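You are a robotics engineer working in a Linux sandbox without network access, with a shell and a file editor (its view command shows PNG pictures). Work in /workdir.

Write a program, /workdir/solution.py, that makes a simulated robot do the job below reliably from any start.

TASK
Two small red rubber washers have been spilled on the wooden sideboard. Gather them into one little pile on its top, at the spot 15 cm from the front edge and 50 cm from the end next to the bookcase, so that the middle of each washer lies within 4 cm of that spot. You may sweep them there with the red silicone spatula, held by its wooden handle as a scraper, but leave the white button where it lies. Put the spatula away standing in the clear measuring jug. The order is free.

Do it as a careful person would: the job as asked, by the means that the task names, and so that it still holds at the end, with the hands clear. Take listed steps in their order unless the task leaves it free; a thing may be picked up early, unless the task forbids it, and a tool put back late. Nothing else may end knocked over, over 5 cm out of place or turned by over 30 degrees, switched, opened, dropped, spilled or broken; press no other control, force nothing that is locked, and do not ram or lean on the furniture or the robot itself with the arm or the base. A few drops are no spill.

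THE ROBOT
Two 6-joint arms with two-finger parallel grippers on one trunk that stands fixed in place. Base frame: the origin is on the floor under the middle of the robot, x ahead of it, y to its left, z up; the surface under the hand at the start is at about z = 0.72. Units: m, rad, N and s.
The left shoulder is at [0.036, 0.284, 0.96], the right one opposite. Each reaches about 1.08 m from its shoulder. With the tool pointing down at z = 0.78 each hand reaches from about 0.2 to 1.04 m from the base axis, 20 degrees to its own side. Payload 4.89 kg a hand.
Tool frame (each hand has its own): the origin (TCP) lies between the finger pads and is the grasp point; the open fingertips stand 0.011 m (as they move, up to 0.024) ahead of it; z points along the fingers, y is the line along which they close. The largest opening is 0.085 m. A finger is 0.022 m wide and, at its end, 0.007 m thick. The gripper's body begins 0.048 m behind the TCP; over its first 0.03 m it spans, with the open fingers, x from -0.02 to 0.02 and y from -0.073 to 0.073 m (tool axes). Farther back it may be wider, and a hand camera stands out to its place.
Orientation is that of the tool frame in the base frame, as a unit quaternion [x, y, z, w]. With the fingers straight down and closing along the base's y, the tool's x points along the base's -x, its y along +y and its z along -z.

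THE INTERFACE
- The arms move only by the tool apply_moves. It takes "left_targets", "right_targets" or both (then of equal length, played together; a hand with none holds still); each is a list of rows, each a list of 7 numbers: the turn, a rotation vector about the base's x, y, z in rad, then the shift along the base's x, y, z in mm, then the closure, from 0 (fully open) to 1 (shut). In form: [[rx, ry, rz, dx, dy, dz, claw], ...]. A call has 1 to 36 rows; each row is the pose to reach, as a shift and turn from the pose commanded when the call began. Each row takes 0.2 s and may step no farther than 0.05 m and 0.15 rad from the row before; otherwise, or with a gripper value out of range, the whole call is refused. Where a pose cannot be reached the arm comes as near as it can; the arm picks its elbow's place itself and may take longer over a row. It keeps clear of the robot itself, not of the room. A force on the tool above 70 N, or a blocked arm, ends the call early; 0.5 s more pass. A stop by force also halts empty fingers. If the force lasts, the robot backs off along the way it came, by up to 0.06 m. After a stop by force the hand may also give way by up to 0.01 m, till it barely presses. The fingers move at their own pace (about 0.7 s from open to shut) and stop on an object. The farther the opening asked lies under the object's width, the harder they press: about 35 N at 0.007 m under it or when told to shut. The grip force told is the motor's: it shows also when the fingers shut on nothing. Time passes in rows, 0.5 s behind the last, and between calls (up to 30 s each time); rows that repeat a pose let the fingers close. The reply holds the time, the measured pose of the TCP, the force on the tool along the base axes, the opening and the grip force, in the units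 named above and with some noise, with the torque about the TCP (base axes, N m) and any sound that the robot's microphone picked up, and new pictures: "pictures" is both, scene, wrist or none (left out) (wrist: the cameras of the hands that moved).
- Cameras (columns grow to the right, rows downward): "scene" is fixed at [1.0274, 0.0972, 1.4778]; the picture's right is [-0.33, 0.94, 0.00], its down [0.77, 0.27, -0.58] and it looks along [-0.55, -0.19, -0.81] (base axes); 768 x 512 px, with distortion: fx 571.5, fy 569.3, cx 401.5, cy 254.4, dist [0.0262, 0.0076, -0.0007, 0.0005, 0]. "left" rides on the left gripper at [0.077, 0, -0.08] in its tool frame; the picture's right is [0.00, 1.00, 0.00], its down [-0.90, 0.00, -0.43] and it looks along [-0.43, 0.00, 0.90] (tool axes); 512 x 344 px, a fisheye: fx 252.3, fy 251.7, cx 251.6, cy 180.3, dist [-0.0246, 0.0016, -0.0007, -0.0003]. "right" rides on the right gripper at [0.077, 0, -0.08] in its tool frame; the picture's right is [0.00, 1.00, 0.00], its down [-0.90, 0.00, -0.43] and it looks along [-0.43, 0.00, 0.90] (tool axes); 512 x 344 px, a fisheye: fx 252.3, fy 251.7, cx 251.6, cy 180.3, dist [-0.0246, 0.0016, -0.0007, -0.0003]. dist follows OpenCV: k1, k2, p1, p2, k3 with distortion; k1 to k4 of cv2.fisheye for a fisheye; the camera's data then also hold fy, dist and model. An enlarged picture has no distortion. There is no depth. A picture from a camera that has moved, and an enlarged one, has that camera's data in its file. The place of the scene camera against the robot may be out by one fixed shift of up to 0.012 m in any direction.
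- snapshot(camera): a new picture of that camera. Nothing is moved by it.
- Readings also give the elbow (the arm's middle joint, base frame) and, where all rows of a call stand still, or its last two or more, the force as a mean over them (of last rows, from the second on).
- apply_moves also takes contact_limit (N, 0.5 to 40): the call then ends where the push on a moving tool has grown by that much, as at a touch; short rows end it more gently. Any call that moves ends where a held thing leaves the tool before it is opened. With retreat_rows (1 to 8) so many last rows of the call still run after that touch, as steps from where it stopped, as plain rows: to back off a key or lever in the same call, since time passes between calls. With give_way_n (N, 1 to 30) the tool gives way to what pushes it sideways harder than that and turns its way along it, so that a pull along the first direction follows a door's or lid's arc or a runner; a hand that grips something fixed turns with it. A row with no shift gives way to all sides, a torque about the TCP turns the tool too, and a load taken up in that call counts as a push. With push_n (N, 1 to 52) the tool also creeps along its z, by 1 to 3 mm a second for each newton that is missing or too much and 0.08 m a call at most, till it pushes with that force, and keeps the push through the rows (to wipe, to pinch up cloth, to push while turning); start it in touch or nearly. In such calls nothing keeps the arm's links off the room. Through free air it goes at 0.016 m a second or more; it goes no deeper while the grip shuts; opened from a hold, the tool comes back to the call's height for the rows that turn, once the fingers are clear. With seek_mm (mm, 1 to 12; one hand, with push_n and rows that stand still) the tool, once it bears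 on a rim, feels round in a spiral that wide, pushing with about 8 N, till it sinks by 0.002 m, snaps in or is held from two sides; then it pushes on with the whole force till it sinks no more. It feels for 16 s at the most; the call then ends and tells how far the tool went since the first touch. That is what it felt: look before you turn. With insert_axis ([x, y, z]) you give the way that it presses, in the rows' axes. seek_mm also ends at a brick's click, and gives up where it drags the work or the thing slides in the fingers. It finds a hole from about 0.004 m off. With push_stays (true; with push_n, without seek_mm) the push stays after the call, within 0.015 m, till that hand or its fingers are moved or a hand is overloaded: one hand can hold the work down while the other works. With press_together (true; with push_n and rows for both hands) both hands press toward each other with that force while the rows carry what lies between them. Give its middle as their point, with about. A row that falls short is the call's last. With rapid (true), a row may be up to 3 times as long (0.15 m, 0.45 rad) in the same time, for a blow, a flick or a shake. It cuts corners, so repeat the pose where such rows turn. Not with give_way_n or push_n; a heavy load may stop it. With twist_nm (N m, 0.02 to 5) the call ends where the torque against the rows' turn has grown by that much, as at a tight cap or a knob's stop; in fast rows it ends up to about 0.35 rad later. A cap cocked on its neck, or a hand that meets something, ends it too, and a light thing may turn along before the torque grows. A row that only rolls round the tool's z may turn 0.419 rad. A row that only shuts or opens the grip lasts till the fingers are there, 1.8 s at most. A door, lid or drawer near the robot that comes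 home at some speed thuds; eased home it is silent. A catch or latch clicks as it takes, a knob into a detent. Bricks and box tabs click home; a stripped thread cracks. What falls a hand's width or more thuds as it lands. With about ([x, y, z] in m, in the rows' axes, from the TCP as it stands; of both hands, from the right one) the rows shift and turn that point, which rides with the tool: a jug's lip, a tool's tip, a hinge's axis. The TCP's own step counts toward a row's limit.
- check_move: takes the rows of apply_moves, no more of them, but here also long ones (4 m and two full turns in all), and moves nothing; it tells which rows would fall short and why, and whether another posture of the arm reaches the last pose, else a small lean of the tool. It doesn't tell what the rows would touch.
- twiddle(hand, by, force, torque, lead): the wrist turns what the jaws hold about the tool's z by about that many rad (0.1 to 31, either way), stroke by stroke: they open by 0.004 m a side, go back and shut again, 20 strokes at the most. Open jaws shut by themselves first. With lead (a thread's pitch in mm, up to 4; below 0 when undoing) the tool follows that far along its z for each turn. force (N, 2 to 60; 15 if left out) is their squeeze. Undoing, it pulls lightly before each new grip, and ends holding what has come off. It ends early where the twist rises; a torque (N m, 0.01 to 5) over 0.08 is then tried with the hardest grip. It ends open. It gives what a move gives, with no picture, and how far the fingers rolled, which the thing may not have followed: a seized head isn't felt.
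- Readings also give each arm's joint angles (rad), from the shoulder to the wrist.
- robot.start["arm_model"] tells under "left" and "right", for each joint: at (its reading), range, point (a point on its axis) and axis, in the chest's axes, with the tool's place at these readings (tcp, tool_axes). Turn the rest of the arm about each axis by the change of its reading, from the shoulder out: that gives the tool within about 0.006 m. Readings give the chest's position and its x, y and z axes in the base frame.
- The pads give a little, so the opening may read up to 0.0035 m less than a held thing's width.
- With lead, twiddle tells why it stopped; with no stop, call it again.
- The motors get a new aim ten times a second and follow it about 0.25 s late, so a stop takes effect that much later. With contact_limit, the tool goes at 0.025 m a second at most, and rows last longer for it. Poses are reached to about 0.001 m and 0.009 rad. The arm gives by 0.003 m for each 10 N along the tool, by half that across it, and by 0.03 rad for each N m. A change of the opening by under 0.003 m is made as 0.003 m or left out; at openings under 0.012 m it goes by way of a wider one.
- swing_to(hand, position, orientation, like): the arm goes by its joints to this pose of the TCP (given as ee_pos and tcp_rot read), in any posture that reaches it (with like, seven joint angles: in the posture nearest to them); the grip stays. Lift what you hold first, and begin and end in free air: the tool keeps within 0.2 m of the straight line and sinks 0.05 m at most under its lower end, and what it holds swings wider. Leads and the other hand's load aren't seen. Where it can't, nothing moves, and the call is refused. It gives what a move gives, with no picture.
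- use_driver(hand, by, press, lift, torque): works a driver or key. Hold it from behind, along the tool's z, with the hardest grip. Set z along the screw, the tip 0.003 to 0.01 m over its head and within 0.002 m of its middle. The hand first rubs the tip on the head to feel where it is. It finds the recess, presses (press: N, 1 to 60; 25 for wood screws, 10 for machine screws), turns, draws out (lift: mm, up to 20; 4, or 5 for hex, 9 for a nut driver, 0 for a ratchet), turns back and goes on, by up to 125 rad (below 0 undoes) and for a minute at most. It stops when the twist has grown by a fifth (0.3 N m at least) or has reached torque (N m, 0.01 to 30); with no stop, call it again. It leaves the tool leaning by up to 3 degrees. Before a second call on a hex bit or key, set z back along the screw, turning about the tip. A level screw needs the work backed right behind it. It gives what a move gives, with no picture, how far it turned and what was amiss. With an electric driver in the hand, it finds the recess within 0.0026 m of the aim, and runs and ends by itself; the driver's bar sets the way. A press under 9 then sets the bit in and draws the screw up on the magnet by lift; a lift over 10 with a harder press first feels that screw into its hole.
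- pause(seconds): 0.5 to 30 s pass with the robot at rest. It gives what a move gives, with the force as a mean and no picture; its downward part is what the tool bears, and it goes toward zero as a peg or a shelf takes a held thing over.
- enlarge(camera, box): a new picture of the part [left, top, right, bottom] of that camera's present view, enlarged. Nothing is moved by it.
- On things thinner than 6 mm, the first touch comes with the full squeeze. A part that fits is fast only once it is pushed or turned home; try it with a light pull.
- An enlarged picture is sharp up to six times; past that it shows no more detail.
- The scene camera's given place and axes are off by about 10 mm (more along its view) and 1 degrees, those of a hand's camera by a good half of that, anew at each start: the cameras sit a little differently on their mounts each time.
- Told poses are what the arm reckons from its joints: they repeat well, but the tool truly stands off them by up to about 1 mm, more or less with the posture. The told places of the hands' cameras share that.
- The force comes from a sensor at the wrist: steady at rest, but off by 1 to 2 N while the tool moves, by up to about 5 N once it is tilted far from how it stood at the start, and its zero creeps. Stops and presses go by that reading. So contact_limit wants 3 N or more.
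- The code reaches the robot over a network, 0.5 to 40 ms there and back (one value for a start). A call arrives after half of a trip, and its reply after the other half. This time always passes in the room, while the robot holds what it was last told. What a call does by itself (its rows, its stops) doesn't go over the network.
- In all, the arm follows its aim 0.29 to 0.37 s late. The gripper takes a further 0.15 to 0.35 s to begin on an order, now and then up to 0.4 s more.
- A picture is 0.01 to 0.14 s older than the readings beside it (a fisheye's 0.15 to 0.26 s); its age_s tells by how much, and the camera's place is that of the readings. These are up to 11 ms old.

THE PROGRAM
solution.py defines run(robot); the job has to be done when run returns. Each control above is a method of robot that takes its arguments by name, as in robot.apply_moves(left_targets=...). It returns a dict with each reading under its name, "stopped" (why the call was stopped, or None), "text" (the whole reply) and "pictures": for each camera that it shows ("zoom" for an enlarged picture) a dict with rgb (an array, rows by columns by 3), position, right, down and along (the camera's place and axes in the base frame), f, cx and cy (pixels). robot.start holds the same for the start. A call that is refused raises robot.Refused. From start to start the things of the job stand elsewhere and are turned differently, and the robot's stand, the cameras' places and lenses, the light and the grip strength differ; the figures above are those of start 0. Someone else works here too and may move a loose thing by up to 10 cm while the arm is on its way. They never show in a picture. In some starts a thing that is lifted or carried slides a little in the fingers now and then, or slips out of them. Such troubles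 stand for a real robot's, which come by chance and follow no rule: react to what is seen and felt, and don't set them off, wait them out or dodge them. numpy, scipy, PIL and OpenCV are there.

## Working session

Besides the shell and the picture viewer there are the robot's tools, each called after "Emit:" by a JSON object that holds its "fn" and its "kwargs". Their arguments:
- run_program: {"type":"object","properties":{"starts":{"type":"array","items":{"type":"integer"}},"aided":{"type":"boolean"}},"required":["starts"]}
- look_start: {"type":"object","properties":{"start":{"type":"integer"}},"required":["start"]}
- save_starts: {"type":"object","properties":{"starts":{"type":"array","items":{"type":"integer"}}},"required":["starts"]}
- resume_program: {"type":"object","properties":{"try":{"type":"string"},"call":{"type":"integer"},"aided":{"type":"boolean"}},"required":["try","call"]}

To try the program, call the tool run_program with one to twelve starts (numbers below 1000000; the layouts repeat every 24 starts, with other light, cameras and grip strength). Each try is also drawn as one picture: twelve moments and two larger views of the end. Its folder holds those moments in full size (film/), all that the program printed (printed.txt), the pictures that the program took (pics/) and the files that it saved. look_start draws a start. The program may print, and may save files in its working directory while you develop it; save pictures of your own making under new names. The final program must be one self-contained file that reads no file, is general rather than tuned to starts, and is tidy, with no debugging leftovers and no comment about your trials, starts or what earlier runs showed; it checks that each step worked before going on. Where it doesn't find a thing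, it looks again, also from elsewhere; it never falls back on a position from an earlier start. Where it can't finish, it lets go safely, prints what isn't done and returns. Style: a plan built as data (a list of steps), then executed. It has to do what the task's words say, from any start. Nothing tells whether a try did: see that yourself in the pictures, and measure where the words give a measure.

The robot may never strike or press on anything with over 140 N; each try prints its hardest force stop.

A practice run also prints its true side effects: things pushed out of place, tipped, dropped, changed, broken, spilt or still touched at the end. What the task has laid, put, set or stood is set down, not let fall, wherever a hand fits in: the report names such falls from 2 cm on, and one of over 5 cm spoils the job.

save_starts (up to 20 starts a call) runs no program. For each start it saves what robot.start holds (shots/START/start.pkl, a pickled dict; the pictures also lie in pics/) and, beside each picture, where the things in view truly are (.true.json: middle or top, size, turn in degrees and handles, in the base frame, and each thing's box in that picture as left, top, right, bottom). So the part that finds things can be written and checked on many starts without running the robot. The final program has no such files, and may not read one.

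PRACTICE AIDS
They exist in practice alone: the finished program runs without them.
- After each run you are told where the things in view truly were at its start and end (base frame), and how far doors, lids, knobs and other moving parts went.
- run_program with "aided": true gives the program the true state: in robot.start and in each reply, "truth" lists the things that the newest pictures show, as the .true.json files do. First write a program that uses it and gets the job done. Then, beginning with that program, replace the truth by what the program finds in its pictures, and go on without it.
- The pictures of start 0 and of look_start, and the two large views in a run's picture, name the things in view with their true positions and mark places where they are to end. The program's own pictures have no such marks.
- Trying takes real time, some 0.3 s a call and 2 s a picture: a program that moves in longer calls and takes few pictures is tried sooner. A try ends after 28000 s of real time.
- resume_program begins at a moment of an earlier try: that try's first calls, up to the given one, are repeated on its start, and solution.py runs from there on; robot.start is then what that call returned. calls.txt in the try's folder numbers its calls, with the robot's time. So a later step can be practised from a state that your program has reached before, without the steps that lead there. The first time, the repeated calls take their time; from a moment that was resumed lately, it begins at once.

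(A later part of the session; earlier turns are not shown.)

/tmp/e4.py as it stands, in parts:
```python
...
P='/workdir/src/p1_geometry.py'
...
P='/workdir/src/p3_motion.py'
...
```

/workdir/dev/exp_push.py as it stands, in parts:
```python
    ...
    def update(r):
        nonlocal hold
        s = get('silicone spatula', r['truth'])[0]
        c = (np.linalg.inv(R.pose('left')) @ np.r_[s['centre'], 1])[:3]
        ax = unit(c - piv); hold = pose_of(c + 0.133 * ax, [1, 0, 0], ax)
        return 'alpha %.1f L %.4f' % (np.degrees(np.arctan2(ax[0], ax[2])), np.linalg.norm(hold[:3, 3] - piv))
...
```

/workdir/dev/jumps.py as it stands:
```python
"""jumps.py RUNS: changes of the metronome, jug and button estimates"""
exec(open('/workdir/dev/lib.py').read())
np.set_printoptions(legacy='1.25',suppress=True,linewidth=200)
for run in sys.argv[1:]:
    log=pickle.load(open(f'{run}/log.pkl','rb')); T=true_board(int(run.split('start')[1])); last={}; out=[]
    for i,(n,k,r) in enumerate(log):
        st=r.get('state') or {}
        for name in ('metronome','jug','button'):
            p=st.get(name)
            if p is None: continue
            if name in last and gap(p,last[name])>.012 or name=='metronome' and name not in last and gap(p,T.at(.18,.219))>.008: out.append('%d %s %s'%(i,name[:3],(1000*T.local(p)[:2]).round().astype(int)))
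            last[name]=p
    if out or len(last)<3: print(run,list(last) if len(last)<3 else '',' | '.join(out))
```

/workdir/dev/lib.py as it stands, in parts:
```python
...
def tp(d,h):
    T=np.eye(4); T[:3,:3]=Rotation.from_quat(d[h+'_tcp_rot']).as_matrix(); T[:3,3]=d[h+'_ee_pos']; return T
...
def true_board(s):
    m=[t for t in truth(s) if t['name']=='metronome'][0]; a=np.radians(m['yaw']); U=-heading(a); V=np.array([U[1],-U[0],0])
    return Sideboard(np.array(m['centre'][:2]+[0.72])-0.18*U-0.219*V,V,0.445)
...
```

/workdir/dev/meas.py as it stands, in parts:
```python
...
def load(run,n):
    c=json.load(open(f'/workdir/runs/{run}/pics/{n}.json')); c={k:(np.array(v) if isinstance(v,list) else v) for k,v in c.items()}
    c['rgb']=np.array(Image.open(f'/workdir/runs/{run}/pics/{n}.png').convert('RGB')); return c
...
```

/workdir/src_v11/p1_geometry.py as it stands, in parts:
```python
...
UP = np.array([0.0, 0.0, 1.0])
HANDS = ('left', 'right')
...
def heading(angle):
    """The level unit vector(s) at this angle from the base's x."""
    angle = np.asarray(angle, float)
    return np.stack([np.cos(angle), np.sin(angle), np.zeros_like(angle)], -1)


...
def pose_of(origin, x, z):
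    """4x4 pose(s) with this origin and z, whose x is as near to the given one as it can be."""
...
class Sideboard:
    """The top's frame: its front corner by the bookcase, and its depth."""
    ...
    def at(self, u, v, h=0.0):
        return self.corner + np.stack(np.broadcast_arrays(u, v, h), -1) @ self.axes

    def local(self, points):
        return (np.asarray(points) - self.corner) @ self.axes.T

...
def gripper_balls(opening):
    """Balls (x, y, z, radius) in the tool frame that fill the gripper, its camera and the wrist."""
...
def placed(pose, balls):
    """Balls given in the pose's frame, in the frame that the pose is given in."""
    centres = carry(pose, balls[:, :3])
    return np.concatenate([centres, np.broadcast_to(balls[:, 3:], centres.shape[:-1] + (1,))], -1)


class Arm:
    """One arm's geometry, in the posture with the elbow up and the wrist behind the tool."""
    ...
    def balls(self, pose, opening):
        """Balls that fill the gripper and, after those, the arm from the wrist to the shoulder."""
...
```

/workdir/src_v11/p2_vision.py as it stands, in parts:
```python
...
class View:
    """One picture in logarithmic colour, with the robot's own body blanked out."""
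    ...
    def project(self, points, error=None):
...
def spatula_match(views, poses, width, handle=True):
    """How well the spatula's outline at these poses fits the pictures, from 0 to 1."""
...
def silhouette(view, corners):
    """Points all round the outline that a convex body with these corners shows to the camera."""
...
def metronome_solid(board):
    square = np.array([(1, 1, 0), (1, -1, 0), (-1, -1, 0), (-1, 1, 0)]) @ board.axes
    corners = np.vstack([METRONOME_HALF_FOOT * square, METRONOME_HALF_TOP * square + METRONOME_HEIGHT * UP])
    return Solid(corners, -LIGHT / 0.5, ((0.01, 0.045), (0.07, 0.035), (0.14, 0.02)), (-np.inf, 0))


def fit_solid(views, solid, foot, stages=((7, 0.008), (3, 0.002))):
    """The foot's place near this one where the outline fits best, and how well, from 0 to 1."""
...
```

View /tmp/a.png

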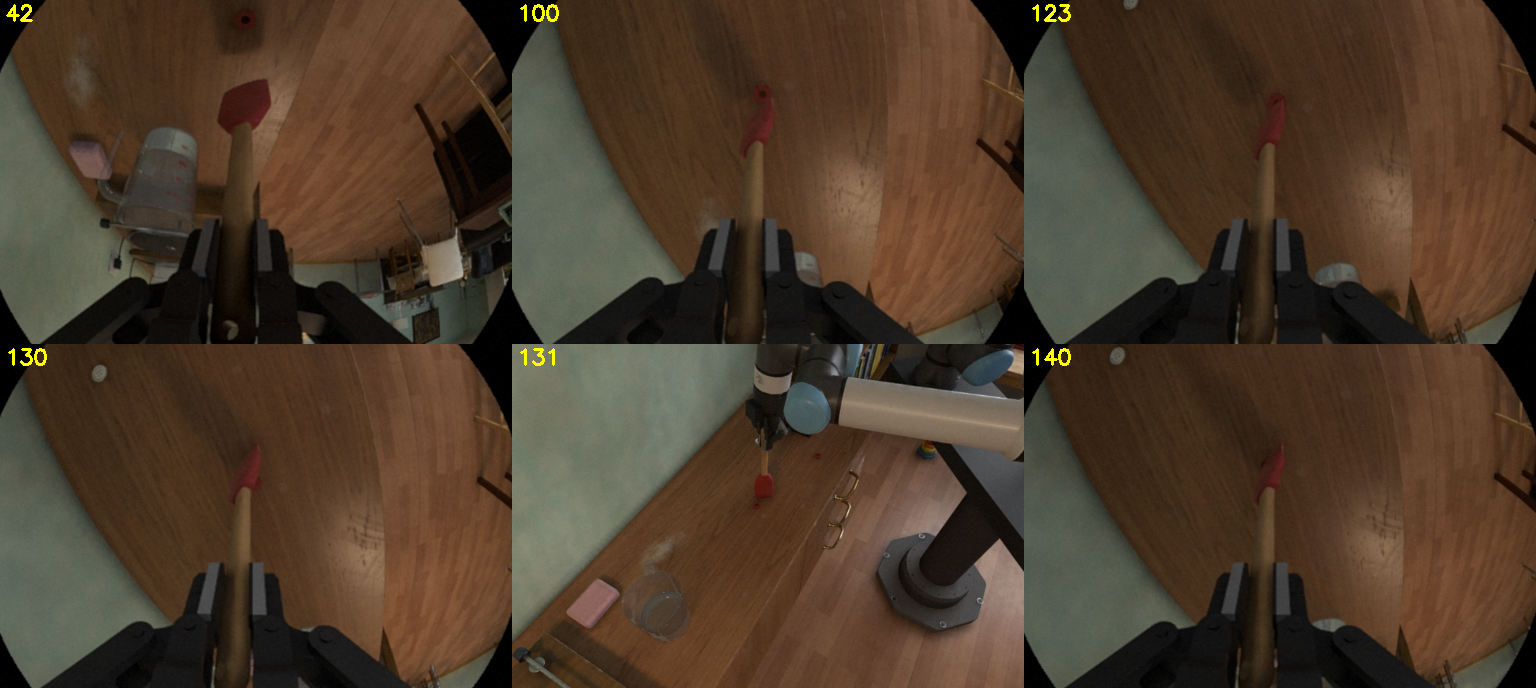

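```bash
cd /workdir && cat > dev/rolls.py <<'EOF'
"""rolls.py RUNS: roll of the scraper about its handle in each hand picture"""
exec(open('/workdir/dev/lib.py').read())
def rolled(H,a):
    a=np.asarray(a); R=pose_of(np.zeros(3),heading(a),UP); return H@R
for run in sys.argv[1:]:
    log=pickle.load(open(f'{run}/log.pkl','rb')); d={}; out=[]
    for i,(n,k,r) in enumerate(log):
        d.update(r)
        if n!='snapshot' or k['camera']!='left' or not r.get('pictures'): continue
        H=r['state']['holds'][0]
        if H is None or H[2,2]<.7: out.append('|') if out and out[-1]!='|' else 0; continue
        if i+2<len(log) and log[i+2][2]['state']['holds'][0] is not None: H=log[i+2][2]['state']['holds'][0]
        p=dict(r['pictures']['left']); p['rgb']=cv2.imdecode(p['rgb'],1); T=tp(d,'left')
        v=View('left',p,r['state']['errors'],placed(T,gripper_balls(.017))); A=np.radians(np.arange(-90,91,3.))
        m=spatula_match([v],T@rolled(H,A),3,handle=False); m0=spatula_match([v],(T@H)[None],2,handle=False)[0]
        out.append('%d:w%.1f,r%d,%.2f/%.2f'%(i,1000*d['left_grip_width'],round(np.degrees(A[m.argmax()])),m.max(),m0))
    if len(sys.argv)==2: print(run,' '.join(out))
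    else:
        o=[x for x in out if x!='|']; R=np.array([int(x.split(',')[1][1:]) for x in o]); W=np.array([float(x.split(',')[0].split('w')[1]) for x in o]); M=np.array([float(x.split('/')[1]) for x in o])
        if len(o): print(run[5:],'r%d..%d w%.1f..%.1f m%.2f..%.2f'%(R.min(),R.max(),W.min(),W.max(),M.min(),M.max()),end='\n' if int(run.split('start')[1])%2 else ' | ')
EOF
export OMP_NUM_THREADS=1; python3 dev/rolls.py runs/036_start170 | cut -c1-900; python3 dev/show.py 036_start170 20 44 | cut -c1-110;  python3 dev/rolls.py runs/03[456]_start*
```

```text
runs/036_start170 42:w17.7,r-3,0.37/0.28 46:w17.7,r-27,0.54/0.12 49:w17.2,r-27,0.47/0.14 52:w17.2,r-3,0.34/0.25 55:w17.2,r-30,0.57/0.11 58:w17.2,r-36,0.37/0.10 62:w17.2,r-33,0.56/0.07 65:w16.8,r-6,0.34/0.25 68:w16.8,r-33,0.53/0.06 71:w16.8,r-39,0.32/0.08 75:w16.3,r-42,0.33/0.07 78:w16.3,r-42,0.33/0.03 81:w16.3,r18,0.20/0.09 84:w16.3,r-45,0.41/0.02 88:w15.6,r-39,0.33/0.05 91:w15.1,r-45,0.49/0.00 94:w14.5,r60,0.28/0.03 97:w13.9,r-57,0.33/0.02 100:w13.9,r-54,0.34/0.01 104:w13.6,r27,0.22/0.06 107:w13.6,r-66,0.35/0.02 110:w13.6,r6,0.16/0.11 114:w13.6,r90,0.26/0.01 117:w13.6,r-45,0.29/0.01 120:w13.6,r-69,0.32/0.03 123:w13.6,r-51,0.47/0.01 127:w13.6,r-66,0.34/0.02 130:w13.3,r-51,0.44/0.01 133:w13.3,r-54,0.40/0.02 136:w13.3,r-54,0.45/0.01 140:w13.3,r-66,0.33/0.01 143:w13.3,r-54,0.44/0.01 146:w13.3,r-60,0.30/0.02 150:w13.3,r-66,0.21/0.02 154:w13.3,r-63,0.19/0.01 | 195:w17.7,r-3,0.86/0.62 199:w17.
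21 take_spat>pick_up r t46 [544 260  55]  w46 F0 
22 take_spat>pick_up r t48 [545 261  25]  w46 F0 
23 take_spat>pick_up>open_to r t50 [545 261  26]  w16 F1 
24 take_spat>pick_up r t52 [544 260  60] tip[425 287  42] w16 F1 
25 take_spat>lay_down>travel r t55 [436  58  60] tip[417 178  41] w16 F1 
26 take_spat>lay_down r t58 [436  58  26] tip[417 178   7] w16 F0 
27 take_spat>lay_down>open_to r t60 [436  58  26]  w46 F0 
28 take_spat>lay_down r t62 [436  57  70]  w46 F0 
29 take_spat>lay_down>confirm><genexpr>>look_at>travel r t63 [436 142 110]  w46 F1 
30 take_spat>lay_down>confirm><genexpr>>look_at>look r 
32 take_spat>pick_up>open_to l t66 [ 592 -363  660]  w46 F1 
33 take_spat>pick_up>travel>park r t70 [187  42 660]  w46 F1 
34 take_spat>pick_up>travel l t76 [453 -45 109]  w46 F1 
35 take_spat>pick_up>look l 
37 take_spat>pick_up l t78 [453 -44  39]  w46 F2 
38 take_spat>pick_up l t80 [453 -45   9]  w46 F1 
39 take_spat>pick_up>open_to l t82 [453 -45   9]  w17 F2 
40 take_spat>pick_up l t84 [453 -45  43] tip[416 179  42] w16 F2 
41 sweep>travel l t91 [705  87 247] tip[731  82  22] w18 F0 
42 sweep>look l 
44 sweep>set_blade l t95 [705  88 227] tip[729  82   2] w18 F1 stopped in row
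034_start144 r-18..0 w17.2..17.7 m0.05..0.64 | 034_start145 r-3..3 w17.3..17.7 m0.14..0.64
034_start146 r-3..3 w17.2..17.6 m0.17..0.66 | 034_start147 r-27..3 w16.0..17.6 m0.02..0.55
034_start148 r-3..3 w17.2..17.5 m0.15..0.64 | 034_start149 r-3..3 w17.3..17.5 m0.14..0.60
034_start150 r0..0 w17.2..17.6 m0.14..0.62 | 034_start151 r-3..3 w17.1..17.5 m0.13..0.61
034_start152 r-3..3 w17.3..17.6 m0.44..0.60 | 034_start153 r-3..3 w17.3..17.5 m0.11..0.61
034_start154 r-3..0 w17.3..17.6 m0.14..0.57 | 034_start155 r0..3 w16.4..17.6 m0.16..0.59
035_start156 r-3..3 w17.3..17.6 m0.10..0.66 | 035_start157 r-27..3 w16.3..17.6 m-0.00..0.61
035_start158 r-3..0 w17.2..17.7 m0.16..0.61 | 035_start159 r0..18 w16.0..17.6 m0.06..0.60
035_start160 r-3..39 w17.2..17.7 m0.03..0.61 | 035_start161 r0..6 w17.2..17.5 m0.11..0.62
035_start163 r-27..3 w16.4..17.6 m0.01..0.57
035_start164 r-3..27 w16.3..17.6 m0.04..0.56 | 035_start165 r-39..24 w16.3..18.0 m0.02..0.59
035_start166 r-3..0 w17.2..17.6 m0.54..0.57 | 035_start167 r-3..0 w17.7..17.7 m0.11..0.60
036_start168 r0..3 w17.3..17.5 m0.43..0.60 | 036_start169 r-21..3 w17.2..17.5 m0.04..0.61
036_start170 r-69..90 w13.3..17.7 m0.00..0.63 | 036_start171 r-3..3 w17.3..17.5 m0.16..0.61
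036_start172 r0..3 w17.0..17.8 m0.19..0.61 | 036_start173 r0..3 w17.2..17.7 m0.18..0.67
036_start174 r-3..3 w17.5..17.5 m0.24..0.66 | 036_start175 r-3..0 w17.6..17.6 m0.44..0.66
036_start176 r-3..24 w15.9..17.5 m0.07..0.68 | 036_start177 r-3..3 w17.3..17.5 m0.16..0.60
036_start178 r0..3 w17.1..17.1 m0.16..0.58 | 036_start179 r0..3 w17.2..17.6 m0.14..0.61
```

```bash
cd /workdir; cat dev/lib.py; sed -n 125,142p src/p2_vision.py; cat > /tmp/met.py <<'EOF'
exec(open('/workdir/dev/lib.py').read())
np.set_printoptions(legacy='1.25',suppress=True,linewidth=200)
def looks(run):
    log=pickle.load(open(f'/workdir/runs/{run}/log.pkl','rb')); d={}; arms={h:Arm(h,log[0][2]) for h in HANDS}; groups=[]; cur=[]; errors=log[-1][2]['state']['errors']
    for i,(n,k,r) in enumerate(log):
        d.update(r)
        if n=='snapshot':
            p=dict(r['pictures'][k['camera']]); p['rgb']=cv2.imdecode(p['rgb'],1)
            body=np.vstack([arms[h].balls(tp(d,h),d[h+'_grip_width']) for h in HANDS]); cur.append((k['camera'],p,errors,body)); st=r['stack'][0]
        if cur and (st!='survey' and len(cur)==2 or st=='survey' and len(cur)==8): groups.append((i,cur)); cur=[]
    b=log[-1][2]['state']['board']
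    return groups,Sideboard(b['corner'],b['backward'],b['depth']),log
if __name__=='__main__':
  ims=[]
  for run in sys.argv[1:]:
    G,b,log=looks(run); V=[View(*x) for x in G[0][1]]; S=metronome_solid(b); T=true_board(int(run.split('start')[1])); true=T.at(.18,.219)
    out=[]
    for du in (-.02,0,.02,.04,.06):
        p,m=fit_solid(V,S,true+du*b.along); out.append('%s %.2f'%((1000*(T.local(p)-T.local(true))[:2]).round().astype(int),m))
    print(run,' | '.join(out))
    for v in V[-2:]+V[:1]:
        im=v.picture['rgb'][...,::-1].copy(); P=v.project(silhouette(v,true+S.corners)); P=P[np.isfinite(P[:,0])]
        for q in P[::3]: cv2.circle(im,tuple(q.round().astype(int)),0,(0,255,0))
        c=P.mean(0).astype(int); im=cv2.copyMakeBorder(im,200,200,200,200,0)[np.clip(c[1],-100,600)+100:,np.clip(c[0],-80,800)+80:][:200,:240]
        ims.append(cv2.resize(im,(240,200)))
  cv2.imwrite('/tmp/a.png',np.vstack([np.hstack(ims[i:i+6]) for i in range(0,len(ims),6)]))
EOF
OMP_NUM_THREADS=1 python3 /tmp/met.py 034_start149 035_start161 035_start156 035_start158 036_start173 035_start166
```

```text
import pickle,json,time,glob,sys
DEBUG=0
for _f in sorted(glob.glob('/workdir/src/p*.py')): exec(compile(open(_f).read(),_f,'exec'))
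def tp(d,h):
    T=np.eye(4); T[:3,:3]=Rotation.from_quat(d[h+'_tcp_rot']).as_matrix(); T[:3,3]=d[h+'_ee_pos']; return T
def truth(s):
    T={}
    for c in ['scene','left','right']:
        for t in json.load(open(f'/workdir/shots/{s%24}/pics/000_{c}.true.json'))['things']: T[(t['name'],tuple(t.get('centre',t.get('top'))))]=t
    return list(T.values())
def true_board(s):
    m=[t for t in truth(s) if t['name']=='metronome'][0]; a=np.radians(m['yaw']); U=-heading(a); V=np.array([U[1],-U[0],0])
    return Sideboard(np.array(m['centre'][:2]+[0.72])-0.18*U-0.219*V,V,0.445)
def load_log(run):
    log=pickle.load(open(f'/workdir/runs/{run}/log.pkl','rb'))
    for _,_,r in log:
        for p in r['pictures'].values(): p['rgb']=cv2.imdecode(p['rgb'],cv2.IMREAD_COLOR)
    return log
def views_of(log,errors):
    out=[]; d={}
    for i,(n,k,r) in enumerate(log):
        d.update(r)
        if r['pictures']:
            body=np.vstack([Arm(h,log[0][2]).balls(tp(d,h),d[h+'_grip_width']) for h in HANDS])
            for c,p in r['pictures'].items():
                v=View(c,p,errors,body); v.call=i; v.reply=dict(d); out.append(v)
    return out
def new_errors(): return {c:np.zeros(6) for c in('left','right','scene')}
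def all_truth(log):
    T={}
    for _,_,r in log:
        for t in r.get('truth') or []: T[(t['name'],tuple(t.get('centre',t.get('top'))))]=t
    return list(T.values())
def sheet(ims,cols,path='/tmp/a.png',size=None):
    size=size or ims[0].shape[1::-1]; ims=[cv2.resize(i,size,interpolation=cv2.INTER_AREA) for i in ims]
    ims+= [ims[0]*0]*(-len(ims)%cols)
    cv2.imwrite(path,np.vstack([np.hstack(ims[i:i+cols]) for i in range(0,len(ims),cols)])[...,::-1])
        """Inside minus outside at each point of closed outline(s), within so many pixels of it."""
        pixels = self.project(outline)
        tangent = np.roll(pixels, -1, -2) - np.roll(pixels, 1, -2)
        normal = tangent[..., ::-1] * [1, -1] / (np.linalg.norm(tangent, axis=-1, keepdims=True) + 1e-9)
        middle = mean_seen(pixels, -2)[..., None, :]
        normal *= np.sign(np.nansum(normal * (pixels - middle), (-1, -2), keepdims=True))
        steps = [self.colour_at(pixels - offset * normal) - self.colour_at(pixels + offset * normal)
                 for offset in width * np.array([1 / 3, 2 / 3, 1])]
        return np.sum(np.mean(steps, 0) * weights, -1)


def top_cells(board, cell, height=0.0, border=0.0):
    """A grid of points over the part of the top that the arms can reach."""
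    return board.at(np.arange(-border, 1.25, cell)[:, None],
                    np.arange(-border, board.depth + border, cell), height)


def wood_colour(view, board):
034_start149 [ 1 -1] 0.65 | [1 0] 0.65 | [1 0] 0.65 | [ 1 -1] 0.65 | [ 1 -1] 0.65
035_start161 [1 4] 0.61 | [1 4] 0.61 | [1 4] 0.61 | [1 4] 0.61 | [1 4] 0.61
035_start156 [0 1] 0.64 | [-1  1] 0.64 | [-1  1] 0.64 | [-1  1] 0.64 | [0 1] 0.64
035_start158 [1 1] 0.66 | [1 1] 0.66 | [1 0] 0.66 | [1 1] 0.66 | [1 1] 0.66
036_start173 [2 0] 0.62 | [ 2 -1] 0.62 | [2 0] 0.62 | [2 0] 0.62 | [ 2 -1] 0.62
035_start166 [1 1] 0.65 | [1 1] 0.65 | [1 1] 0.65 | [0 1] 0.65 | [1 1] 0.65
```

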